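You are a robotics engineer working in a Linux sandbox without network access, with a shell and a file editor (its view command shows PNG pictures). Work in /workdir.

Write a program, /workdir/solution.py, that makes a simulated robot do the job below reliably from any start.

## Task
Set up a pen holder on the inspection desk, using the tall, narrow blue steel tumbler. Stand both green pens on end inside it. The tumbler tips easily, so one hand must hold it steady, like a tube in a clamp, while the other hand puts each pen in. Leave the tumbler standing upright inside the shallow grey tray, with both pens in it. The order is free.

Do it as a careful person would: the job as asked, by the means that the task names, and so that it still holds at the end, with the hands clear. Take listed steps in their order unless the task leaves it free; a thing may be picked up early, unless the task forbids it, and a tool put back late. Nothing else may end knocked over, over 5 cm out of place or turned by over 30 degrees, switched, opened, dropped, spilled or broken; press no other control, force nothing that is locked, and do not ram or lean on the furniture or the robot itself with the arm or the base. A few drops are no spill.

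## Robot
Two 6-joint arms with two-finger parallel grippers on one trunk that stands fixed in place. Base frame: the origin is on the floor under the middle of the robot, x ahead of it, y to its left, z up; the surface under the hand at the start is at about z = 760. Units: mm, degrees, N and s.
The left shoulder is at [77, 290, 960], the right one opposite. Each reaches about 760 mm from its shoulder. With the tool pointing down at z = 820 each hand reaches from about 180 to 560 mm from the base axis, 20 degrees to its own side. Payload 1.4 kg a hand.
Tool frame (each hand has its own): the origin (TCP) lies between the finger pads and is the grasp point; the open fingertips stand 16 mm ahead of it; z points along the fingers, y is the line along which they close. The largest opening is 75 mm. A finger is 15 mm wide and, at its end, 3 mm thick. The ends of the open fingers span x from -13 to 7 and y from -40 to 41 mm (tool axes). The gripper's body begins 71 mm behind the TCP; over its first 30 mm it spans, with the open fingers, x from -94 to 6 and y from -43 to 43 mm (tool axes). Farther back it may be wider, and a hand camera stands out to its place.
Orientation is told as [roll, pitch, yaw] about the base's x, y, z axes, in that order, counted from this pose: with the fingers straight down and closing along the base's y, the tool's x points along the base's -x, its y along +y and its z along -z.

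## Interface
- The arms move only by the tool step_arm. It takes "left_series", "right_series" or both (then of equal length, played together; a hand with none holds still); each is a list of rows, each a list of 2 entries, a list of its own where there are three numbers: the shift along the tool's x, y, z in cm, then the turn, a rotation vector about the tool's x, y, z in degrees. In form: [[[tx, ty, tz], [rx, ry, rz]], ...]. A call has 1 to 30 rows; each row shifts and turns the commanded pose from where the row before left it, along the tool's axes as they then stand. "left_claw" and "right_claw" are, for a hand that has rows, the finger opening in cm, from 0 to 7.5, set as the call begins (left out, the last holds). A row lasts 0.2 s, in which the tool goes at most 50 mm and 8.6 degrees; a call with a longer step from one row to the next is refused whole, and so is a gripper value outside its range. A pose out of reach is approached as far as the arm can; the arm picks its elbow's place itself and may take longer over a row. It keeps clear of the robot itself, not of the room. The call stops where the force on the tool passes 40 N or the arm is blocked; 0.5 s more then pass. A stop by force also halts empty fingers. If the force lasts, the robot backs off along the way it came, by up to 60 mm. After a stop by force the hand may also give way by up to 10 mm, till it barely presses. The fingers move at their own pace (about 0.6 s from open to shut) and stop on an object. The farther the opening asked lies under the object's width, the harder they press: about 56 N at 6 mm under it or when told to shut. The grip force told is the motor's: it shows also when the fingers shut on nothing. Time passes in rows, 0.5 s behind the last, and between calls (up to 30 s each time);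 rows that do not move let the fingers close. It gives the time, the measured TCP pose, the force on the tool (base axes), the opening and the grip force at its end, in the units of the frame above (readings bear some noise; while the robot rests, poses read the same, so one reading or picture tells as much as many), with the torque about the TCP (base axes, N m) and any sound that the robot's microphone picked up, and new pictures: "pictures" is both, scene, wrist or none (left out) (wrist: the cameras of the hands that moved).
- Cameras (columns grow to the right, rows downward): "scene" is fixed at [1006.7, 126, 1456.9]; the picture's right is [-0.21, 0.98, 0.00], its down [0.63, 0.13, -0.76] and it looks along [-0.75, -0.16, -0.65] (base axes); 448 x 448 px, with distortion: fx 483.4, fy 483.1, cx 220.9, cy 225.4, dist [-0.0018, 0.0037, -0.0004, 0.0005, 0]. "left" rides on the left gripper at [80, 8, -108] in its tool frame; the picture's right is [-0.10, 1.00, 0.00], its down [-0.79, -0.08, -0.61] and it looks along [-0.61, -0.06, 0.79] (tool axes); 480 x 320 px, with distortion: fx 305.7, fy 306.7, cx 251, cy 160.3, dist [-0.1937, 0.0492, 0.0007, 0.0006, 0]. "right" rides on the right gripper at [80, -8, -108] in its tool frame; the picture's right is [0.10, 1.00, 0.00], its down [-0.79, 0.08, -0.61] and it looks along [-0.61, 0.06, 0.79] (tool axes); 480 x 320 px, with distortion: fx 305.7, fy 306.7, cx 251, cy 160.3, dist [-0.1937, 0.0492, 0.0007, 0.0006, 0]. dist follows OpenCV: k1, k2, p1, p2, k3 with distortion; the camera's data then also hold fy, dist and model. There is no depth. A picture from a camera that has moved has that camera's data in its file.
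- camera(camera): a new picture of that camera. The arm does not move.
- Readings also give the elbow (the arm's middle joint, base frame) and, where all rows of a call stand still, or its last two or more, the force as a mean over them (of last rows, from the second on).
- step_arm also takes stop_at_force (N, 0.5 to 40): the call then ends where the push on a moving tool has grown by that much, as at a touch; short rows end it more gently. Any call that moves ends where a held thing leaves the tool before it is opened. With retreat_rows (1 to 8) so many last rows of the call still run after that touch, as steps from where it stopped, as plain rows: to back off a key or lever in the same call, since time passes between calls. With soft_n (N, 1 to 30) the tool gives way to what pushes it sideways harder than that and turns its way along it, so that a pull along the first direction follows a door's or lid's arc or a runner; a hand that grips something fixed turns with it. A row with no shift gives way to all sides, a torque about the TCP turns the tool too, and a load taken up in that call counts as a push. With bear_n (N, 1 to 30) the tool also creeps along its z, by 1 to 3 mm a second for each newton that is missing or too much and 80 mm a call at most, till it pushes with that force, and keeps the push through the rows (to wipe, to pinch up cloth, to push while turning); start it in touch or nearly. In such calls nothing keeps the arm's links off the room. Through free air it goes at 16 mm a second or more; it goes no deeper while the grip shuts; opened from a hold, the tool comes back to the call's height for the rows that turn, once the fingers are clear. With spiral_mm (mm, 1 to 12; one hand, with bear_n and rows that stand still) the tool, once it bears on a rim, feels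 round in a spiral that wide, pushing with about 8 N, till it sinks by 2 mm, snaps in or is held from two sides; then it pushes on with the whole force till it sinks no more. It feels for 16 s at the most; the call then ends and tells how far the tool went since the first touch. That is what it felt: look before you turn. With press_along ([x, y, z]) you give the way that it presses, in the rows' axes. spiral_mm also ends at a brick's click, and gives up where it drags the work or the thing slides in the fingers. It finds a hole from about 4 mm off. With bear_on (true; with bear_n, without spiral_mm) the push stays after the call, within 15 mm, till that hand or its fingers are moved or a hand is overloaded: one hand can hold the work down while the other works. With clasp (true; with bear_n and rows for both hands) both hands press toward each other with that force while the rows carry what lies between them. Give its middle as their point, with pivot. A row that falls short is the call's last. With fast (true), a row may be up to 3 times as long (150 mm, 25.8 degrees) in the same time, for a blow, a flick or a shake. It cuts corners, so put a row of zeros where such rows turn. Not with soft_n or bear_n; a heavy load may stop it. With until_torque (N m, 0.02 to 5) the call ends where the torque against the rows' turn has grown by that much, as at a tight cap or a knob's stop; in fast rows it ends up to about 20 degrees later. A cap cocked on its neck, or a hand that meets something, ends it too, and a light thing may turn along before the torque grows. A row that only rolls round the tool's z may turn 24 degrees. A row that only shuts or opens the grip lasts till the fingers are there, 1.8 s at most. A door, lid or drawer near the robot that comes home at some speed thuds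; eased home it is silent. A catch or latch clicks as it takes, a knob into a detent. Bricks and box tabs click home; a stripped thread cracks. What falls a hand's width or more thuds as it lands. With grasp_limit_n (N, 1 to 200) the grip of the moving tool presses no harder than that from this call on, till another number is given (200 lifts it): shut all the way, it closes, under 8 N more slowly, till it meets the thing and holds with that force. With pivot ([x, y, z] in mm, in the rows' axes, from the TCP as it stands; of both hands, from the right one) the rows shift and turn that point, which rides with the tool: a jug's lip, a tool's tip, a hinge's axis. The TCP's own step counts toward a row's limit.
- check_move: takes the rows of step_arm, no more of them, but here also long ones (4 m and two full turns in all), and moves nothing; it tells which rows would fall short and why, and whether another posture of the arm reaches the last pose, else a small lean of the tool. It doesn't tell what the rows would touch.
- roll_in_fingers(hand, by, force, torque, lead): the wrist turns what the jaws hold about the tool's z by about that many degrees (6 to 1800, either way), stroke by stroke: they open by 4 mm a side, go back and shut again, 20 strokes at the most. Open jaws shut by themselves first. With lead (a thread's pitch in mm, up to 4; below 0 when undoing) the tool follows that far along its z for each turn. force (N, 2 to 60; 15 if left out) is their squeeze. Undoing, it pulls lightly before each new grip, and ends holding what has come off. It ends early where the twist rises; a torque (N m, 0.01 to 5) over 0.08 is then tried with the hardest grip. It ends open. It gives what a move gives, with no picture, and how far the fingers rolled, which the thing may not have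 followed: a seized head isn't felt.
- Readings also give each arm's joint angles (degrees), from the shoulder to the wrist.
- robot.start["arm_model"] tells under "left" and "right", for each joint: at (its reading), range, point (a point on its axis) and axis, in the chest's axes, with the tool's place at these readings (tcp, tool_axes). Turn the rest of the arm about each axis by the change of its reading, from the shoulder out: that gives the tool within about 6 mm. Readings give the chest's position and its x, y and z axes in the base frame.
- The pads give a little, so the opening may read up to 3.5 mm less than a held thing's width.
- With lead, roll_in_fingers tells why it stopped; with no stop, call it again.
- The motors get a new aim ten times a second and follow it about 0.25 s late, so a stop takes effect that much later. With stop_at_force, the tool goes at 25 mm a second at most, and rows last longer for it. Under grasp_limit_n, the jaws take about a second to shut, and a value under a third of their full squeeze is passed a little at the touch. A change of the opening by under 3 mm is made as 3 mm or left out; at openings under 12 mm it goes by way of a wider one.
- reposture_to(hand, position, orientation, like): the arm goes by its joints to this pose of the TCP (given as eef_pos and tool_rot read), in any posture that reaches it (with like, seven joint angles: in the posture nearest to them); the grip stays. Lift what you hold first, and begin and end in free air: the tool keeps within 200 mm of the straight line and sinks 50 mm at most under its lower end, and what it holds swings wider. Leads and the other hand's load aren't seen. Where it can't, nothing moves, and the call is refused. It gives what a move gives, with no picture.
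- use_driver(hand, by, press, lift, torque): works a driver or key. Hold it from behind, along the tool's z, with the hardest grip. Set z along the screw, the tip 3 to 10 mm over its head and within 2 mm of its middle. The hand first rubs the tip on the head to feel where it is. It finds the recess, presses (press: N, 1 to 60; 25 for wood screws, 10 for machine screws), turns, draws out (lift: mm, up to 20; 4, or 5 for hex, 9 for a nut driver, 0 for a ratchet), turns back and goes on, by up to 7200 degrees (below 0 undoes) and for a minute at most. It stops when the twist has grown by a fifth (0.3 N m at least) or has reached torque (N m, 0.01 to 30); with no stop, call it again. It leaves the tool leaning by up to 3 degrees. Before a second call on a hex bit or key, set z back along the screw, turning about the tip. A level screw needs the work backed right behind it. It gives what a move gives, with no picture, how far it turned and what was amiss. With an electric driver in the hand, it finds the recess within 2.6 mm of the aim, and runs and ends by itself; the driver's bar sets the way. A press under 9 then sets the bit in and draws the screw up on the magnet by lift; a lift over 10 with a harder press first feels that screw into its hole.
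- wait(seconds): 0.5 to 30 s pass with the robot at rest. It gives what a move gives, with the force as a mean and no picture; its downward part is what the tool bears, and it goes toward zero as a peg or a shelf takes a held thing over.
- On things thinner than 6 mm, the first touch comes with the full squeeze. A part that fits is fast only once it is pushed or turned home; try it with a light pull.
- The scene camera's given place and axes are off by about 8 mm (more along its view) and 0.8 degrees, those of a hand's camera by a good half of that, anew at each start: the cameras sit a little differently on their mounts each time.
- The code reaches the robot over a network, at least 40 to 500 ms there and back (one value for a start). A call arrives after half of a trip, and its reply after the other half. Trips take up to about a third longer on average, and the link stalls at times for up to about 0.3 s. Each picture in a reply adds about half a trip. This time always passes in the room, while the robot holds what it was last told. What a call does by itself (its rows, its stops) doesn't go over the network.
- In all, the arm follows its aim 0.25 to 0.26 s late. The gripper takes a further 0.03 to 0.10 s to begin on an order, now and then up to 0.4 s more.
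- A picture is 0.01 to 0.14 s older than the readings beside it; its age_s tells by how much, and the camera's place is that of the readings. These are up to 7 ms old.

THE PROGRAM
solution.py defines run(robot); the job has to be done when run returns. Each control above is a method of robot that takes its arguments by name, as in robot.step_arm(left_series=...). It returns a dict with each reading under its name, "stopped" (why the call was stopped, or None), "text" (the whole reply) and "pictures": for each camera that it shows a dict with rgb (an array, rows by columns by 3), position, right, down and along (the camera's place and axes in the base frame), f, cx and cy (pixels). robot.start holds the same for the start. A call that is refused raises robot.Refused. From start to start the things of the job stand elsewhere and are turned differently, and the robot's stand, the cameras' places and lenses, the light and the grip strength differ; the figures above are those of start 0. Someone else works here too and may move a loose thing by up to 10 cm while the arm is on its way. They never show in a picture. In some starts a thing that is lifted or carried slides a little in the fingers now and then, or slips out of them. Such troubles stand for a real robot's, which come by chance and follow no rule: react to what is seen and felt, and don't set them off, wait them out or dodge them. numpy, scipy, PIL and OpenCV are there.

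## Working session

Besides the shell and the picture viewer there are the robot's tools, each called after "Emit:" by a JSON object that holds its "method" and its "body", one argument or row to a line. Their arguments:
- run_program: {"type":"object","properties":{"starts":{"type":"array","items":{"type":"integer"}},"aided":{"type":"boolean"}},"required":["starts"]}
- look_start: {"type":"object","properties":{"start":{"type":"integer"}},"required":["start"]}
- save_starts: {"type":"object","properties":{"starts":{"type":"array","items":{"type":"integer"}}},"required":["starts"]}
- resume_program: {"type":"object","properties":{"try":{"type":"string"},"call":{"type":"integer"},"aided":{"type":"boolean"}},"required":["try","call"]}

Start 0 reads:
t: 0.0
left_eef_pos: [308.7, 124.8, 970.2]
left_tool_rot: [-0.4, 0.1, 0.0]
left_wrist_force: [-0.4, -0.8, 0.8]
left_torque: [-0.02, -0.01, -0.02]
left_grip_width: 75.0
left_finger_force: 0.1
left_joint angles: [30.7, 15.1, 0.0, 89.7, 75.1, 89.6, 30.7]
left_elbow: [136.0, 254.9, 1214.9]
right_eef_pos: [309.9, -132.9, 973.3]
right_tool_rot: [0.6, -1.1, 0.0]
right_wrist_force: [-0.5, -0.6, 0.7]
right_torque: [0.0, 0.01, 0.0]
right_grip_width: 75.0
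right_finger_force: 0.0
right_joint angles: [29.6, 13.3, 0.0, 91.0, 74.4, 90.1, 29.6]
right_elbow: [130.0, -260.1, 1217.1]
chest position: [-0.1, -0.1, 960.2]
chest axes: [[1.0, -0.0002, 0.0], [0.0002, 1.0, 0.0], [0.0, 0.0, 1.0]]
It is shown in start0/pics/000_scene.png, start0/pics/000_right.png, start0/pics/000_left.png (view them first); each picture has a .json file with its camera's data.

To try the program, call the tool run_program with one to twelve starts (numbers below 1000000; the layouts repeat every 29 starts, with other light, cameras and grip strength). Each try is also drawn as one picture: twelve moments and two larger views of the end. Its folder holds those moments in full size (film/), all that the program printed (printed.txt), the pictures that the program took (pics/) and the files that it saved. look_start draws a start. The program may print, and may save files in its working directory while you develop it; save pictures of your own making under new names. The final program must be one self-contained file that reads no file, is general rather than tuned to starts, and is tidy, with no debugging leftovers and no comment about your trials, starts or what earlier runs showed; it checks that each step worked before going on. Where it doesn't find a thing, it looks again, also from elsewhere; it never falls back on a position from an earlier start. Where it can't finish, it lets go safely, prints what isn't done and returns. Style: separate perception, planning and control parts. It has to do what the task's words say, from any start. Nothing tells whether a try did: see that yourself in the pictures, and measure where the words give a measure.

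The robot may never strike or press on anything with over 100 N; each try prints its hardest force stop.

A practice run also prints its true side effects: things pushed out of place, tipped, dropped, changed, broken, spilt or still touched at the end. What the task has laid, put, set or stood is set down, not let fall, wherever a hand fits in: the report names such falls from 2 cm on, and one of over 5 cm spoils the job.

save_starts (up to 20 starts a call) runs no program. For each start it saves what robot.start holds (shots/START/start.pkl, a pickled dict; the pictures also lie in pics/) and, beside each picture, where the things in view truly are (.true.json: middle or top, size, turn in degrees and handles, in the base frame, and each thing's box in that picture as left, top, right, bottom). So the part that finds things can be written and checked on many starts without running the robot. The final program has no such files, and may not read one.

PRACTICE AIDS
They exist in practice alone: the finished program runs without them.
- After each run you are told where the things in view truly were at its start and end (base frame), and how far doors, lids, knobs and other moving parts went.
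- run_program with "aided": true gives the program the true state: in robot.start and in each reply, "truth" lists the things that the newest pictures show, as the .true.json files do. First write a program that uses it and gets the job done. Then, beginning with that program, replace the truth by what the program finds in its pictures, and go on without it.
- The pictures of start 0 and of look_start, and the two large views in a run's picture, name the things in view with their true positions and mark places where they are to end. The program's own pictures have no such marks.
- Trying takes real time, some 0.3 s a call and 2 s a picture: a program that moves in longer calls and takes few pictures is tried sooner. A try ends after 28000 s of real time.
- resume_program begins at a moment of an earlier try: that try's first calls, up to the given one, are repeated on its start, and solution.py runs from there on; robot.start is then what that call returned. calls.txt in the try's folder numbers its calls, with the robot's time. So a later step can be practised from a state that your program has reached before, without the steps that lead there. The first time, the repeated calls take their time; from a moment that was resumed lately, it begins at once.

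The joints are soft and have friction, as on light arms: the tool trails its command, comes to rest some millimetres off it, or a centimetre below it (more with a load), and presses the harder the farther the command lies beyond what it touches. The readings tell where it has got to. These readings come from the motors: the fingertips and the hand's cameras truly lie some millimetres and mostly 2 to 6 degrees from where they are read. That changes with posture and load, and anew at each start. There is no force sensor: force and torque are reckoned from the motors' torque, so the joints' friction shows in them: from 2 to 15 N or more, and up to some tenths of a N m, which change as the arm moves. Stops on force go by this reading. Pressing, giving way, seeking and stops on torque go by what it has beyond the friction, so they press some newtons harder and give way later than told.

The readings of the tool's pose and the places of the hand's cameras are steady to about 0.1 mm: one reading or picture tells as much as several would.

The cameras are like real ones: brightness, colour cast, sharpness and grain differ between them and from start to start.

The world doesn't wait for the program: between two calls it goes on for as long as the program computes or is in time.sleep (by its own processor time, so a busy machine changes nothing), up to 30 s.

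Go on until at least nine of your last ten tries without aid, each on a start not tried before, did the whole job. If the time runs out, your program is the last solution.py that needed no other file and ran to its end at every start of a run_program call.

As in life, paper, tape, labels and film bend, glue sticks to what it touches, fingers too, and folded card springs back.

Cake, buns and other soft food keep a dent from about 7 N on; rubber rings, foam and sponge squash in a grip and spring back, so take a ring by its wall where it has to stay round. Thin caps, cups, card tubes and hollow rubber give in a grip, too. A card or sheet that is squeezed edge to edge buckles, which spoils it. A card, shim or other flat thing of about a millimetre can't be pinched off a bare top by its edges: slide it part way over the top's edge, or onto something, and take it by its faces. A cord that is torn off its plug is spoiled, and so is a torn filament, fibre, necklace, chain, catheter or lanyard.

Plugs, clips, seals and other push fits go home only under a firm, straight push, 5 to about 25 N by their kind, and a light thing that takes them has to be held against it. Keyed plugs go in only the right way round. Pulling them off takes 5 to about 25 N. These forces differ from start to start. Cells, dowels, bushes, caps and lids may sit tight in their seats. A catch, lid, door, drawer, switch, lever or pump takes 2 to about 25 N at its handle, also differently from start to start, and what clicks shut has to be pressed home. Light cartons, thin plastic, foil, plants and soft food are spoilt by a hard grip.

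```bash
cd /workdir; ls -laR . | head -50; cat start0/pics/*.json; nproc; free -g; python3 -c "import cv2, scipy, numpy; print(cv2.__version__, scipy.__version__, numpy.__version__)"
```

```text
.:
total 16
drwxr-xr-x  4 agent agent 4096 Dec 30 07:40 .
drwxr-xr-x 22 root  root  4096 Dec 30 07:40 ..
drwxr-xr-x  2 agent agent 4096 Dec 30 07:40 pics
drwxr-xr-x  3 agent agent 4096 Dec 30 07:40 start0

./pics:
total 8
drwxr-xr-x 2 agent agent 4096 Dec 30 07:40 .
drwxr-xr-x 4 agent agent 4096 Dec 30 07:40 ..

./start0:
total 12
drwxr-xr-x 3 agent agent 4096 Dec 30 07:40 .
drwxr-xr-x 4 agent agent 4096 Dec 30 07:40 ..
drwxr-xr-x 2 agent agent 4096 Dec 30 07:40 pics

./start0/pics:
total 768
drwxr-xr-x 2 agent agent   4096 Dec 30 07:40 .
drwxr-xr-x 3 agent agent   4096 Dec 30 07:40 ..
-rw-r--r-- 1 agent agent    276 Jan  1  1970 000_left.json
-rw-r--r-- 1 agent agent 206947 Jan  1  1970 000_left.png
-rw-r--r-- 1 agent agent    274 Jan  1  1970 000_right.json
-rw-r--r-- 1 agent agent 227004 Jan  1  1970 000_right.png
-rw-r--r-- 1 agent agent    273 Jan  1  1970 000_scene.json
-rw-r--r-- 1 agent agent 323984 Jan  1  1970 000_scene.png
{"position": [229.9, 132.7, 1078.4], "right": [0.0969, 0.9952, -0.0071], "down": [0.7884, -0.0724, 0.6109], "along": [0.6075, -0.0649, -0.7917], "f": 305.7, "cx": 251.0, "cy": 160.3, "fy": 306.7, "dist": [-0.1937, 0.0492, 0.0007, 0.0006, 0], "model": "radial", "age_s": 0.017}{"position": [227.3, -141.4, 1079.4], "right": [-0.0978, 0.9952, 0.0082], "down": [0.7752, 0.071, 0.6277], "along": [0.6241, 0.0678, -0.7784], "f": 305.7, "cx": 251.0, "cy": 160.3, "fy": 306.7, "dist": [-0.1937, 0.0492, 0.0007, 0.0006, 0], "model": "radial", "age_s": 0.013}{"position": [1006.7, 126.0, 1456.9], "right": [-0.2087, 0.978, 0.0], "down": [0.631, 0.1347, -0.764], "along":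 [-0.7472, -0.1594, -0.6452], "f": 483.4, "cx": 220.9, "cy": 225.4, "fy": 483.1, "dist": [-0.0018, 0.0037, -0.0004, 0.0005, 0], "model": "radial", "age_s": 0.043}2
               total        used        free      shared  buff/cache   available
Mem:               3           0           3           0           0           3
Swap:              0           0           0
4.12.0 1.16.1 2.3.5
```

View /workdir/start0/pics/000_scene.png

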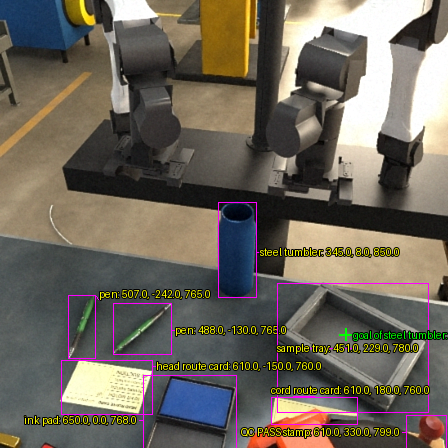

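View /workdir/start0/pics/000_right.png

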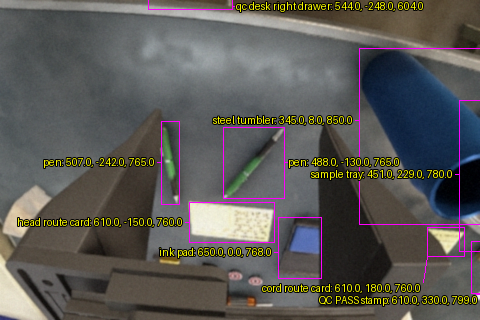

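View /workdir/start0/pics/000_left.png

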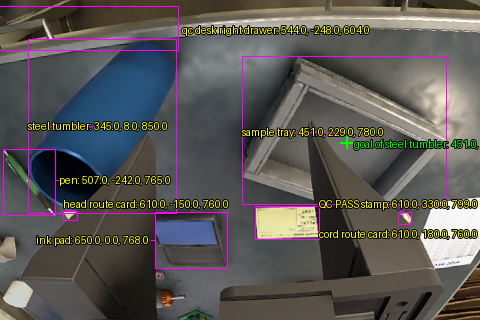

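Emit:
{"method": "save_starts", "body": {
  "starts": [0,1,2,3,4,5,6,7,8,9,10,11,12,13,14,15,16,17,18,19]
}}

```text
shots/0: start.pkl, pics/000_scene.true.json, pics/000_right.true.json, pics/000_left.true.json
shots/1: start.pkl, pics/000_scene.true.json, pics/000_right.true.json, pics/000_left.true.json
shots/2: start.pkl, pics/000_scene.true.json, pics/000_right.true.json, pics/000_left.true.json
shots/3: start.pkl, pics/000_scene.true.json, pics/000_right.true.json, pics/000_left.true.json
shots/4: start.pkl, pics/000_scene.true.json, pics/000_right.true.json, pics/000_left.true.json
shots/5: start.pkl, pics/000_scene.true.json, pics/000_right.true.json, pics/000_left.true.json
shots/6: start.pkl, pics/000_scene.true.json, pics/000_right.true.json, pics/000_left.true.json
shots/7: start.pkl, pics/000_scene.true.json, pics/000_right.true.json, pics/000_left.true.json
shots/8: start.pkl, pics/000_scene.true.json, pics/000_right.true.json, pics/000_left.true.json
shots/9: start.pkl, pics/000_scene.true.json, pics/000_right.true.json, pics/000_left.true.json
shots/10: start.pkl, pics/000_scene.true.json, pics/000_right.true.json, pics/000_left.true.json
shots/11: start.pkl, pics/000_scene.true.json, pics/000_right.true.json, pics/000_left.true.json
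shots/12: start.pkl, pics/000_scene.true.json, pics/000_right.true.json, pics/000_left.true.json
shots/13: start.pkl, pics/000_scene.true.json, pics/000_right.true.json, pics/000_left.true.json
shots/14: start.pkl, pics/000_scene.true.json, pics/000_right.true.json, pics/000_left.true.json
shots/15: start.pkl, pics/000_scene.true.json, pics/000_right.true.json, pics/000_left.true.json
shots/16: start.pkl, pics/000_scene.true.json, pics/000_right.true.json, pics/000_left.true.json
shots/17: start.pkl, pics/000_scene.true.json, pics/000_right.true.json, pics/000_left.true.json
shots/18: start.pkl, pics/000_scene.true.json, pics/000_right.true.json, pics/000_left.true.json
shots/19: start.pkl, pics/000_scene.true.json, pics/000_right.true.json, pics/000_left.true.json
```

```bash
cd /workdir; ls shots shots/0 shots/0/pics; cat shots/0/pics/000_scene.true.json; python3 -c "
import pickle
d=pickle.load(open('shots/0/start.pkl','rb'))
for k,v in d.items():
    if k=='pictures':
        for c,p in v.items(): print(c,{a:(b if a!='rgb' else b.shape) for a,b in p.items()})
    else: print(k,':',v)
"
```

```text
shots:
0
1
10
11
12
13
14
15
16
17
18
19
2
3
4
5
6
7
8
9

shots/0:
pics
start.pkl

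shots/0/pics:
000_left.json
000_left.png
000_left.true.json
000_right.json
000_right.png
000_right.true.json
000_scene.json
000_scene.png
000_scene.true.json
{"time_s": 0.0, "things": [{"name": "steel tumbler", "centre": [345.0, 8.0, 850.0], "size": [68.0, 68.0, 180.0], "yaw": 156.0, "tilt": 0, "foot_top_z": [760.0, 940.0], "box": [218, 202, 256, 297]}, {"name": "pen", "centre": [507.0, -242.0, 765.0], "size": [142.0, 12.0, 10.0], "yaw": 7.0, "tilt": 0, "foot_top_z": [760.0, 770.0], "box": [68, 295, 95, 358]}, {"name": "flask", "top": [345.0, 8.0, 768.0], "size": [47.0, 47.0], "yaw": 156.0}, {"name": "pen", "centre": [488.0, -130.0, 765.0], "size": [142.0, 12.0, 10.0], "yaw": 154.0, "tilt": 0, "foot_top_z": [760.0, 770.0], "box": [113, 303, 171, 354]}, {"name": "sample tray", "top": [451.0, 229.0, 768.0], "size": [160.0, 110.0], "yaw": 63.0}, {"name": "sample tray", "centre": [451.0, 229.0, 780.0], "size": [200.0, 150.0, 40.0], "yaw": 63.0, "tilt": 0, "foot_top_z": [760.0, 800.0], "box": [277, 283, 428, 412]}, {"name": "head route card", "centre": [610.0, -150.0, 760.0], "size": [127.0, 76.0, 0.0], "yaw": -87.0, "tilt": 0, "foot_top_z": [760.0, 760.0], "box": [61, 360, 152, 414]}, {"name": "cord route card", "centre": [610.0, 180.0, 760.0], "size": [127.0, 76.0, 0.0], "yaw": -90.0, "tilt": 0, "foot_top_z": [760.0, 760.0], "box": [271, 397, 357, 424]}, {"name": "ink pad", "centre": [650.0, 0.0, 768.0], "size": [110.0, 144.0, 16.0], "yaw": -90.0, "tilt": 0, "foot_top_z": [760.0, 776.0], "box": [143, 375, 236, 454]}, {"name": "QC PASS stamp", "centre": [610.0, 330.0, 799.0], "size": [62.0, 32.0, 78.0], "yaw": -90.0, "tilt": 0, "foot_top_z": [760.0, 838.0], "handles": [[610.0, 330.0, 820.0]], "box": [406, 415, 446, 454]}, {"name": "qc desk right drawer", "centre": [544.0, -248.0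, 604.0], "handles": [[294.0, -248.0, 630.0]], "moves": "slides", "axis": [-1.0, 0.0, 0.0], "now": 0.0, "shut_open": [0.0, 427.0]}]}stopped : None
text : t: 0.0
left_eef_pos: [308.7, 124.8, 970.2]
left_tool_rot: [-0.4, 0.1, 0.0]
left_wrist_force: [-0.4, -0.8, 0.8]
left_torque: [-0.02, -0.01, -0.02]
left_grip_width: 75.0
left_finger_force: 0.1
left_joint angles: [30.7, 15.1, 0.0, 89.7, 75.1, 89.6, 30.7]
left_elbow: [136.0, 254.9, 1214.9]
right_eef_pos: [309.9, -132.9, 973.3]
right_tool_rot: [0.6, -1.1, 0.0]
right_wrist_force: [-0.5, -0.6, 0.7]
right_torque: [0.0, 0.01, 0.0]
right_grip_width: 75.0
right_finger_force: 0.0
right_joint angles: [29.6, 13.3, 0.0, 91.0, 74.4, 90.1, 29.6]
right_elbow: [130.0, -260.1, 1217.1]
chest position: [-0.1, -0.1, 960.2]
chest axes: [[1.0, -0.0002, 0.0], [0.0002, 1.0, 0.0], [0.0, 0.0, 1.0]]
t : 0.0
left_eef_pos : [308.7, 124.8, 970.2]
left_tool_rot : [-0.4, 0.1, 0.0]
left_wrist_force : [-0.4, -0.8, 0.8]
left_torque : [-0.02, -0.01, -0.02]
left_grip_width : 75.0
left_finger_force : 0.1
left_joint angles : [30.7, 15.1, 0.0, 89.7, 75.1, 89.6, 30.7]
left_elbow : [136.0, 254.9, 1214.9]
right_eef_pos : [309.9, -132.9, 973.3]
right_tool_rot : [0.6, -1.1, 0.0]
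right_wrist_force : [-0.5, -0.6, 0.7]
right_torque : [0.0, 0.01, 0.0]
right_grip_width : 75.0
right_finger_force : 0.0
right_joint angles : [29.6, 13.3, 0.0, 91.0, 74.4, 90.1, 29.6]
right_elbow : [130.0, -260.1, 1217.1]
chest position : [-0.1, -0.1, 960.2]
chest axes : [[1.0, -0.0002, 0.0], [0.0002, 1.0, 0.0], [0.0, 0.0, 1.0]]
scene {'position': array([1006.7,  126. , 1456.9]), 'right': array([-0.2087,  0.978 ,  0.    ]), 'down': array([ 0.631 ,  0.1347, -0.764 ]), 'along': array([-0.7472, -0.1594, -0.6452]), 'f': 483.4, 'cx': 220.9, 'cy': 225.4, 'fy': 483.1, 'dist': array([-0.0018,  0.0037, -0.0004,  0.0005,  0.    ]), 'model': 'radial', 'age_s': 0.043, 'rgb': (448, 448, 3)}
right {'position': array([ 227.3, -141.4, 1079.4]), 'right': array([-0.0978,  0.9952,  0.0082]), 'down': array([0.7752, 0.071 , 0.6277]), 'along': array([ 0.6241,  0.0678, -0.7784]), 'f': 305.7, 'cx': 251.0, 'cy': 160.3, 'fy': 306.7, 'dist': array([-0.1937,  0.0492,  0.0007,  0.0006,  0.    ]), 'model': 'radial', 'age_s': 0.013, 'rgb': (320, 480, 3)}
left {'position': array([ 229.9,  132.7, 1078.4]), 'right': array([ 0.0969,  0.9952, -0.0071]), 'down': array([ 0.7884, -0.0724,  0.6109]), 'along': array([ 0.6075, -0.0649, -0.7917]), 'f': 305.7, 'cx': 251.0, 'cy': 160.3, 'fy': 306.7, 'dist': array([-0.1937,  0.0492,  0.0007,  0.0006,  0.    ]), 'model': 'radial', 'age_s': 0.017, 'rgb': (320, 480, 3)}
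arm_model : {'left': {'at': [30.72, 15.05, 0.0, 89.7, 75.14, 89.61, 30.74], 'range': [[-148.0, 173.0], [-88.0, 118.0], [0.0, 0.0], [2.0, 175.0], [-88.0, 88.0], [2.0, 178.0], [-118.0, 118.0]], 'point': [[60.0, 300.0, -40.9], [77.2, 289.8, 0.0], [77.2, 289.8, 0.0], [136.1, 254.7, 254.9], [352.9, 125.9, 250.6], [387.0, 105.7, 176.7], [353.0, 125.6, 141.3]], 'axis': [[0.0, 0.0, -1.0], [0.5108, 0.8597, 0.0], [0.0, 0.0, 0.0], [0.5108, 0.8597, 0.0], [0.5108, 0.8597, 0.0], [0.8597, -0.5108, 0.0019], [0.0018, 0.0068, 1.0]], 'slides': [False, False, False, False, False, False, False], 'tcp': [308.8, 124.7, 10.4], 'tool_axes': [[-1.0, -0.0003, 0.0018], [-0.0003, 1.0, -0.0068], [-0.0018, -0.0068, -1.0]]}, 'right': {'at': [29.64, 13.3, 0.0, 91.04, 74.4, 90.05, 29.63], 'range': [[-148.0, 173.0], [-88.0, 118.0], [0.0, 0.0], [2.0, 175.0], [-88.0, 88.0], [2.0, 178.0], [-118.0, 118.0]], 'point': [[60.0, -300.0, -40.9], [77.4, -290.1, 0.0], [77.4, -290.1, 0.0], [130.2, -260.0, 256.9], [349.4, -135.3, 254.3], [385.1, -115.0, 181.2], [351.5, -134.1, 145.1]], 'axis': [[0.0, 0.0, 1.0], [-0.4946, 0.8691, 0.0], [0.0, 0.0, 0.0], [-0.4946, 0.8691, 0.0], [-0.4946, 0.8691, 0.0], [-0.8689, -0.4945, -0.0219], [0.0195, 0.0101, -0.9998]], 'slides': [False, False, False, False, False, False, False], 'tcp': [310.1, -132.8, 13.2], 'tool_axes': [[-0.9998, -0.0002, -0.0195], [-0.0004, 1.0, 0.0101], [0.0195, 0.0101, -0.9998]]}}
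```

Emit:
{"method": "save_starts", "body": {
  "starts": [20,21,22,23,24,25,26,27,28,29,30,31,32,33,34,35,36,37,38,39]
}}

```text
shots/20: start.pkl, pics/000_scene.true.json, pics/000_right.true.json, pics/000_left.true.json
shots/21: start.pkl, pics/000_scene.true.json, pics/000_right.true.json, pics/000_left.true.json
shots/22: start.pkl, pics/000_scene.true.json, pics/000_right.true.json, pics/000_left.true.json
shots/23: start.pkl, pics/000_scene.true.json, pics/000_right.true.json, pics/000_left.true.json
shots/24: start.pkl, pics/000_scene.true.json, pics/000_right.true.json, pics/000_left.true.json
shots/25: start.pkl, pics/000_scene.true.json, pics/000_right.true.json, pics/000_left.true.json
shots/26: start.pkl, pics/000_scene.true.json, pics/000_right.true.json, pics/000_left.true.json
shots/27: start.pkl, pics/000_scene.true.json, pics/000_right.true.json, pics/000_left.true.json
shots/28: start.pkl, pics/000_scene.true.json, pics/000_right.true.json, pics/000_left.true.json
shots/29: start.pkl, pics/000_scene.true.json, pics/000_right.true.json, pics/000_left.true.json
shots/30: start.pkl, pics/000_scene.true.json, pics/000_right.true.json, pics/000_left.true.json
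shots/31: start.pkl, pics/000_scene.true.json, pics/000_right.true.json, pics/000_left.true.json
shots/32: start.pkl, pics/000_scene.true.json, pics/000_right.true.json, pics/000_left.true.json
shots/33: start.pkl, pics/000_scene.true.json, pics/000_right.true.json, pics/000_left.true.json
shots/34: start.pkl, pics/000_scene.true.json, pics/000_right.true.json, pics/000_left.true.json
shots/35: start.pkl, pics/000_scene.true.json, pics/000_right.true.json, pics/000_left.true.json
shots/36: start.pkl, pics/000_scene.true.json, pics/000_right.true.json, pics/000_left.true.json
shots/37: start.pkl, pics/000_scene.true.json, pics/000_right.true.json, pics/000_left.true.json
shots/38: start.pkl, pics/000_scene.true.json, pics/000_right.true.json, pics/000_left.true.json
shots/39: start.pkl, pics/000_scene.true.json, pics/000_right.true.json, pics/000_left.true.json
```

```bash
cd /workdir; cat > summ.py <<'E'
import json,pickle,glob,numpy as np
for s in range(40):
    t={}
    for c in ['scene','left','right']:
        for th in json.load(open(f'shots/{s}/pics/000_{c}.true.json'))['things']:
            if 'centre' in th: t[(th['name'],tuple(th['centre']))]=th
    d=pickle.load(open(f'shots/{s}/start.pkl','rb'))
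    o=[]
    for (n,c),th in sorted(t.items()):
        if n in('steel tumbler','pen','sample tray'):
            o.append(f"{n[-4:]} {[int(x) for x in c]} {[int(x) for x in th['size']]} y{int(th['yaw'])}")
    print(s,' | '.join(o))
    print('     ',sorted(set(n for n,c in t if n not in ('steel tumbler','pen','sample tray'))), d['pictures']['scene']['position'], d['left_eef_pos'], d['right_eef_pos'], d['chest position'])
E
python3 summ.py
```

```text
0 pen [488, -130, 765] [142, 12, 10] y154 | pen [507, -242, 765] [142, 12, 10] y7 | tray [451, 229, 780] [200, 150, 40] y63 | bler [345, 8, 850] [68, 68, 180] y156
      ['QC PASS stamp', 'cord route card', 'head route card', 'ink pad', 'qc desk right drawer'] [1006.7  126.  1456.9] [308.7, 124.8, 970.2] [309.9, -132.9, 973.3] [-0.1, -0.1, 960.2]
1 pen [294, -161, 765] [142, 12, 10] y-143 | pen [426, -55, 765] [142, 12, 10] y95 | tray [370, 371, 780] [200, 150, 40] y-11 | bler [351, 95, 850] [68, 68, 180] y67
      ['QC PASS stamp', 'cord route card', 'head route card', 'ink pad', 'qc desk right drawer'] [ 964.8   99.8 1365.1] [312.2, 240.6, 1030.0] [268.4, -52.4, 969.7] [0.0, -0.1, 959.9]
2 pen [434, -45, 765] [142, 12, 10] y59 | pen [558, -119, 765] [142, 12, 10] y-84 | tray [490, 198, 780] [200, 150, 40] y92 | bler [563, 13, 850] [68, 68, 180] y32
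      [] [ 888.3   76.4 1537.8] [302.2, 138.4, 1011.3] [297.6, -149.2, 1014.0] [0.0, 0.1, 959.9]
3 pen [428, -47, 765] [142, 12, 10] y-76 | pen [473, -352, 765] [142, 12, 10] y135 | tray [518, 214, 780] [200, 150, 40] y90 | bler [564, -66, 850] [68, 68, 180] y90
      ['cord route card', 'head route card', 'ink pad'] [1148.3  193.3 1834.6] [318.0, 102.0, 970.5] [279.5, -182.8, 1032.3] [0.0, -0.1, 960.0]
4 pen [306, -162, 765] [142, 12, 10] y-66 | pen [376, -317, 765] [142, 12, 10] y-124 | tray [384, 311, 780] [200, 150, 40] y98 | bler [315, 68, 850] [68, 68, 180] y85
      ['ball bearing', 'carbon brush', 'cord route card', 'head route card', 'ink pad', 'qc desk right drawer', 'rocker switch'] [ 605.4  431.7 1642.7] [259.7, 81.9, 990.7] [308.7, -136.2, 973.2] [0.1, -0.2, 960.1]
5 pen [330, -115, 765] [142, 12, 10] y-102 | pen [465, -209, 765] [142, 12, 10] y106 | tray [427, 211, 780] [200, 150, 40] y171 | bler [518, 47, 850] [68, 68, 180] y-162
      ['head route card'] [ 946.7 -264.5 1371.6] [251.1, 104.5, 1016.1] [307.7, -124.0, 991.4] [-0.1, -0.1, 960.0]
6 pen [471, -313, 765] [142, 12, 10] y-12 | pen [513, -91, 765] [142, 12, 10] y110 | tray [449, 195, 780] [200, 150, 40] y171 | bler [371, 36, 850] [68, 68, 180] y32
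      ['QC PASS stamp', 'head route card', 'ink pad', 'qc desk right drawer'] [ 960.2  134.8 1597.7] [271.8, 449.0, 1012.1] [299.1, -148.0, 969.5] [0.1, -0.0, 959.9]
7 pen [381, -154, 765] [142, 12, 10] y59 | pen [393, -313, 765] [142, 12, 10] y121 | tray [421, 128, 780] [200, 150, 40] y-3 | bler [495, -41, 850] [68, 68, 180] y-68
      ['cord route card', 'head route card', 'ink pad'] [ 887.2  -42.  1489.4] [260.2, 73.4, 970.5] [281.0, -179.5, 1009.8] [-0.1, -0.2, 960.1]
8 pen [337, -332, 765] [142, 12, 10] y-57 | pen [446, -229, 765] [142, 12, 10] y0 | tray [447, 306, 780] [200, 150, 40] y-104 | bler [494, -82, 850] [68, 68, 180] y121
      ['QC PASS stamp', 'cord route card', 'head route card', 'ink pad'] [ 726.8  395.  1599.9] [318.4, 99.1, 970.2] [271.1, -194.2, 1029.6] [0.1, -0.0, 959.9]
9 pen [359, -262, 765] [142, 12, 10] y-131 | pen [477, -121, 765] [142, 12, 10] y176 | tray [440, 317, 780] [200, 150, 40] y-85 | bler [404, 14, 850] [68, 68, 180] y-109
      ['cord route card', 'head route card', 'ink pad'] [ 842.1  -78.6 1598.9] [305.7, 125.5, 969.7] [255.4, -97.6, 1015.5] [-0.2, 0.2, 960.1]
10 pen [312, -186, 765] [142, 12, 10] y123 | pen [458, -338, 765] [142, 12, 10] y67 | tray [365, 286, 780] [200, 150, 40] y-147 | bler [429, 4, 850] [68, 68, 180] y-140
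      ['QC PASS stamp', 'ball bearing', 'carbon brush', 'cord route card', 'grey rag', 'head route card', 'ink pad', 'qc desk right drawer', 'rocker switch'] [ 831.3  -38.5 1665.6] [312.0, 120.5, 970.2] [325.5, -221.5, 969.8] [0.1, 0.1, 960.0]
11 pen [367, -114, 765] [142, 12, 10] y-160 | pen [409, -342, 765] [142, 12, 10] y7 | tray [431, 323, 780] [200, 150, 40] y100 | bler [397, 134, 850] [68, 68, 180] y-51
      ['QC PASS stamp', 'cord route card', 'head route card', 'ink pad', 'qc desk right drawer'] [ 983.1 -352.3 1381.1] [292.5, 160.5, 1021.8] [316.3, -108.9, 970.1] [-0.1, 0.1, 959.8]
12 pen [367, -173, 765] [142, 12, 10] y-39 | pen [500, -82, 765] [142, 12, 10] y-142 | tray [418, 357, 780] [200, 150, 40] y-131 | bler [344, 84, 850] [68, 68, 180] y-102
      ['cord route card', 'head route card', 'ink pad', 'qc desk right drawer'] [ 800.2 -319.  1463.7] [300.0, 148.4, 1028.6] [319.7, -98.3, 969.9] [0.1, 0.0, 960.0]
13 pen [431, -168, 765] [142, 12, 10] y-84 | pen [450, -333, 765] [142, 12, 10] y-142 | tray [544, 257, 780] [200, 150, 40] y55 | bler [557, -137, 850] [68, 68, 180] y-135
      [] [ 436.7 -624.4 1536.1] [270.3, 43.2, 970.0] [303.1, -251.5, 1032.8] [-0.1, -0.1, 959.9]
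14 pen [332, -150, 765] [142, 12, 10] y-162 | pen [410, -310, 765] [142, 12, 10] y-85 | tray [339, 259, 780] [200, 150, 40] y167 | bler [326, 24, 850] [68, 68, 180] y-36
      ['cord route card', 'head route card', 'ink pad'] [ 942.4 -323.8 1371.2] [267.0, 64.5, 970.1] [293.0, -158.2, 1023.9] [-0.0, 0.1, 960.0]
15 pen [453, -300, 765] [142, 12, 10] y10 | pen [523, -49, 765] [142, 12, 10] y-75 | tray [527, 286, 780] [200, 150, 40] y-87 | bler [425, 3, 850] [68, 68, 180] y96
      ['cord route card', 'head route card', 'ink pad'] [ 979.5 -119.  1519.3] [315.5, 106.0, 970.1] [307.5, -127.3, 969.8] [0.0, 0.1, 959.8]
16 pen [341, -92, 765] [142, 12, 10] y109 | pen [372, -283, 765] [142, 12, 10] y-107 | tray [411, 249, 780] [200, 150, 40] y98 | bler [452, -169, 850] [68, 68, 180] y86
      ['cord route card', 'head route card', 'ink pad'] [ 985.1  -45.1 1405.6] [270.3, 42.7, 970.3] [294.6, -262.0, 1007.3] [0.1, -0.0, 959.9]
17 pen [380, -390, 765] [142, 12, 10] y87 | pen [449, -148, 765] [142, 12, 10] y13 | tray [447, 196, 780] [200, 150, 40] y7 | bler [497, -18, 850] [68, 68, 180] y118
      ['head route card', 'ink pad', 'qc desk right drawer'] [ 443.8 -764.4 1441.8] [256.9, 88.5, 1026.2] [346.5, -188.7, 969.7] [-0.1, -0.1, 960.0]
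18 pen [471, -206, 765] [142, 12, 10] y-174 | pen [557, -88, 765] [142, 12, 10] y-94 | tray [484, 263, 780] [200, 150, 40] y144 | bler [496, -28, 850] [68, 68, 180] y178
      ['head route card'] [ 992.1  199.9 1462. ] [303.1, 138.1, 1012.4] [297.6, -149.0, 1008.5] [-0.1, -0.1, 960.0]
19 pen [383, -259, 765] [142, 12, 10] y-4 | pen [393, -26, 765] [142, 12, 10] y-32 | tray [407, 255, 780] [200, 150, 40] y-144 | bler [437, 68, 850] [68, 68, 180] y89
      ['QC PASS stamp', 'cord route card', 'head route card', 'ink pad'] [ 699.5 -490.3 1427.4] [340.5, 200.9, 970.1] [247.0, -114.4, 1028.4] [-0.2, 0.2, 959.8]
20 pen [409, -237, 765] [142, 12, 10] y-35 | pen [450, -84, 765] [142, 12, 10] y-178 | tray [481, 186, 780] [200, 150, 40] y28 | bler [462, -17, 850] [68, 68, 180] y-171
      ['cord route card', 'head route card', 'ink pad'] [ 563.6 -432.5 1558.8] [306.7, 128.0, 969.7] [294.9, -156.3, 969.7] [-0.1, 0.0, 959.9]
21 pen [590, -89, 765] [142, 12, 10] y79 | pen [601, -345, 765] [142, 12, 10] y84 | tray [524, 271, 780] [200, 150, 40] y-81 | bler [498, -100, 850] [68, 68, 180] y-161
      [] [  661.2 -1082.5  1567.9] [261.7, 76.1, 1009.5] [360.9, -241.1, 969.8] [0.1, -0.2, 960.0]
22 pen [466, -260, 765] [142, 12, 10] y-20 | pen [481, -122, 765] [142, 12, 10] y-44 | tray [488, 260, 780] [200, 150, 40] y127 | bler [455, 25, 850] [68, 68, 180] y-123
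      ['cord route card', 'head route card', 'ink pad'] [ 797.5  618.3 1365.6] [313.4, 114.0, 998.5] [295.2, -154.9, 969.4] [-0.1, -0.0, 959.9]
23 pen [383, -293, 765] [142, 12, 10] y113 | pen [478, -89, 765] [142, 12, 10] y-150 | tray [419, 384, 780] [200, 150, 40] y-84 | bler [451, 54, 850] [68, 68, 180] y5
      ['QC PASS stamp', 'cord route card', 'head route card', 'ink pad'] [ 868.5  539.  1469.2] [340.1, 200.0, 969.7] [304.3, -137.9, 1001.7] [-0.0, -0.0, 959.9]
24 pen [397, -275, 765] [142, 12, 10] y-36 | pen [486, -112, 765] [142, 12, 10] y-157 | tray [522, 353, 780] [200, 150, 40] y84 | bler [400, 14, 850] [68, 68, 180] y-18
      ['cord route card', 'head route card', 'ink pad'] [ 824.8  460.1 1550.9] [310.0, 127.0, 969.5] [293.4, -159.1, 1009.9] [0.2, -0.1, 959.8]
25 pen [341, -108, 765] [142, 12, 10] y-44 | pen [456, -240, 765] [142, 12, 10] y159 | tray [373, 345, 780] [200, 150, 40] y121 | bler [423, 24, 850] [68, 68, 180] y-136
      ['QC PASS stamp', 'ball bearing', 'carbon brush', 'cord route card', 'head route card', 'ink pad', 'qc desk right drawer', 'rocker switch'] [ 722.5  386.3 1663.4] [302.8, 140.9, 969.6] [315.7, -112.2, 969.7] [0.0, -0.3, 959.9]
26 pen [325, -33, 765] [142, 12, 10] y104 | pen [489, -263, 765] [142, 12, 10] y2 | tray [421, 181, 780] [200, 150, 40] y-122 | bler [459, -35, 850] [68, 68, 180] y-55
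      ['QC PASS stamp', 'carbon brush', 'cord route card', 'head route card', 'ink pad', 'qc desk right drawer'] [ 947.9  844.7 1499.4] [322.4, 94.2, 970.3] [331.0, -213.0, 969.6] [-0.1, -0.0, 959.9]
27 pen [358, -178, 765] [142, 12, 10] y-155 | pen [389, -398, 765] [142, 12, 10] y-102 | tray [412, 296, 780] [200, 150, 40] y-74 | bler [464, 77, 850] [68, 68, 180] y-155
      ['QC PASS stamp', 'ball bearing', 'carbon brush', 'head route card', 'ink pad', 'qc desk right drawer', 'rocker switch'] [ 822.1 -541.  1516.1] [270.4, 450.4, 967.7] [360.3, -211.9, 969.6] [-0.1, -0.1, 959.9]
28 pen [429, -217, 765] [142, 12, 10] y-123 | pen [431, -38, 765] [142, 12, 10] y-24 | tray [460, 269, 780] [200, 150, 40] y-88 | bler [504, 107, 850] [68, 68, 180] y-112
      ['QC PASS stamp', 'cord route card', 'head route card', 'ink pad', 'qc desk right drawer'] [ 919.6  164.5 1515.4] [344.2, 191.2, 969.9] [320.6, -90.4, 967.7] [0.0, -0.1, 959.9]
29 pen [488, -130, 765] [142, 12, 10] y154 | pen [507, -242, 765] [142, 12, 10] y7 | tray [451, 229, 780] [200, 150, 40] y63 | bler [345, 8, 850] [68, 68, 180] y156
      ['carbon brush', 'cord route card', 'head route card', 'ink pad', 'qc desk right drawer', 'rocker switch'] [ 800.9  418.2 1540.8] [258.6, 83.3, 999.3] [342.6, -196.6, 969.9] [0.0, -0.3, 960.0]
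30 pen [294, -161, 765] [142, 12, 10] y-143 | pen [426, -55, 765] [142, 12, 10] y95 | tray [370, 371, 780] [200, 150, 40] y-11 | bler [351, 95, 850] [68, 68, 180] y67
      ['QC PASS stamp', 'ball bearing', 'carbon brush', 'cord route card', 'head route card', 'ink pad', 'rocker switch'] [ 966.4  253.9 1339.8] [331.9, 212.2, 969.6] [317.9, -98.6, 970.3] [0.1, 0.0, 960.0]
31 pen [434, -45, 765] [142, 12, 10] y59 | pen [558, -119, 765] [142, 12, 10] y-84 | tray [490, 198, 780] [200, 150, 40] y92 | bler [563, 13, 850] [68, 68, 180] y32
      ['cord route card', 'head route card', 'ink pad'] [ 922.  -391.  1308.2] [310.8, 117.1, 970.3] [309.7, -125.7, 970.0] [0.0, -0.1, 959.9]
32 pen [428, -47, 765] [142, 12, 10] y-76 | pen [473, -352, 765] [142, 12, 10] y135 | tray [518, 214, 780] [200, 150, 40] y90 | bler [564, -66, 850] [68, 68, 180] y90
      ['cord route card', 'head route card', 'ink pad'] [1027.8  118.8 1472.7] [318.6, 100.3, 970.6] [321.9, -228.9, 969.8] [0.0, -0.1, 960.0]
33 pen [306, -162, 765] [142, 12, 10] y-66 | pen [376, -317, 765] [142, 12, 10] y-124 | tray [384, 311, 780] [200, 150, 40] y98 | bler [315, 68, 850] [68, 68, 180] y85
      ['QC PASS stamp', 'ball bearing', 'carbon brush', 'cord route card', 'head route card', 'ink pad', 'qc desk right drawer', 'rocker switch'] [ 951.3   96.8 1489.3] [299.6, 146.5, 970.1] [306.9, -129.2, 970.1] [-0.0, -0.2, 959.9]
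34 pen [330, -115, 765] [142, 12, 10] y-102 | pen [465, -209, 765] [142, 12, 10] y106 | tray [427, 211, 780] [200, 150, 40] y171 | bler [518, 47, 850] [68, 68, 180] y-162
      ['head route card'] [ 945.2 -305.1 1346.4] [249.8, 115.0, 1020.4] [294.4, -152.4, 1016.2] [0.1, -0.1, 960.0]
35 pen [471, -313, 765] [142, 12, 10] y-12 | pen [513, -91, 765] [142, 12, 10] y110 | tray [449, 195, 780] [200, 150, 40] y171 | bler [371, 36, 850] [68, 68, 180] y32
      ['QC PASS stamp', 'carbon brush', 'cord route card', 'head route card', 'ink pad', 'qc desk right drawer', 'rocker switch'] [ 851.8 -194.9 1577.7] [316.7, 100.3, 970.4] [347.9, -188.0, 969.7] [0.0, 0.1, 960.1]
36 pen [381, -154, 765] [142, 12, 10] y59 | pen [393, -313, 765] [142, 12, 10] y121 | tray [421, 128, 780] [200, 150, 40] y-3 | bler [495, -41, 850] [68, 68, 180] y-68
      ['QC PASS stamp', 'carbon brush', 'cord route card', 'head route card', 'ink pad', 'qc desk right drawer'] [ 972.6  516.8 1875.1] [290.1, 421.2, 967.3] [333.7, -208.6, 969.5] [0.1, 0.1, 960.1]
37 pen [337, -332, 765] [142, 12, 10] y-57 | pen [446, -229, 765] [142, 12, 10] y0 | tray [447, 306, 780] [200, 150, 40] y-104 | bler [494, -82, 850] [68, 68, 180] y121
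      ['cord route card', 'head route card', 'ink pad'] [ 956.4  205.7 1494.7] [267.7, 58.0, 969.9] [320.3, -229.3, 998.0] [0.2, -0.2, 960.0]
38 pen [359, -262, 765] [142, 12, 10] y-131 | pen [477, -121, 765] [142, 12, 10] y176 | tray [440, 317, 780] [200, 150, 40] y-85 | bler [404, 14, 850] [68, 68, 180] y-109
      ['cord route card', 'head route card', 'ink pad', 'qc desk right drawer'] [ 987.7  303.2 1399.1] [295.3, 150.0, 1014.3] [315.6, -109.0, 970.3] [0.1, -0.0, 960.1]
39 pen [312, -186, 765] [142, 12, 10] y123 | pen [458, -338, 765] [142, 12, 10] y67 | tray [365, 286, 780] [200, 150, 40] y-147 | bler [429, 4, 850] [68, 68, 180] y-140
      ['QC PASS stamp', 'cord route card', 'head route card', 'ink pad', 'qc desk left drawer', 'qc desk right drawer'] [ 885.5  320.6 1533.7] [320.0, 90.8, 970.4] [288.7, -164.8, 995.9] [-0.1, -0.1, 959.9]
```

```bash
cd /workdir; cat > mont.py <<'E'
import sys,cv2,numpy as np
def mont(files,out,cols,scale=1.0,labels=None):
    ims=[cv2.imread(f) if isinstance(f,str) else f for f in files]
    h=max(i.shape[0] for i in ims);w=max(i.shape[1] for i in ims)
    rows=(len(ims)+cols-1)//cols
    M=np.zeros((rows*h,cols*w,3),np.uint8)
    for k,i in enumerate(ims):
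        i=i.copy()
        if labels: cv2.putText(i,str(labels[k]),(4,16),0,0.55,(0,0,255),2)
        M[k//cols*h:k//cols*h+i.shape[0],k%cols*w:k%cols*w+i.shape[1]]=i
    if scale!=1: M=cv2.resize(M,None,fx=scale,fy=scale,interpolation=cv2.INTER_AREA if scale<1 else cv2.INTER_CUBIC)
    cv2.imwrite(out,M)
if __name__=='__main__':
    mont(sys.argv[4:],sys.argv[1],int(sys.argv[2]),float(sys.argv[3]),[f.split('/')[-1][:-4] for f in sys.argv[4:]])
E
python3 -c "
from mont import *
mont([f'shots/{s}/pics/000_scene.png' for s in range(0,12)],'pics/m1.png',4,1,list(range(12)))
mont([f'shots/{s}/pics/000_scene.png' for s in range(12,24)],'pics/m2.png',4,1,list(range(12,24)))
"
```

```text
(no output)
```

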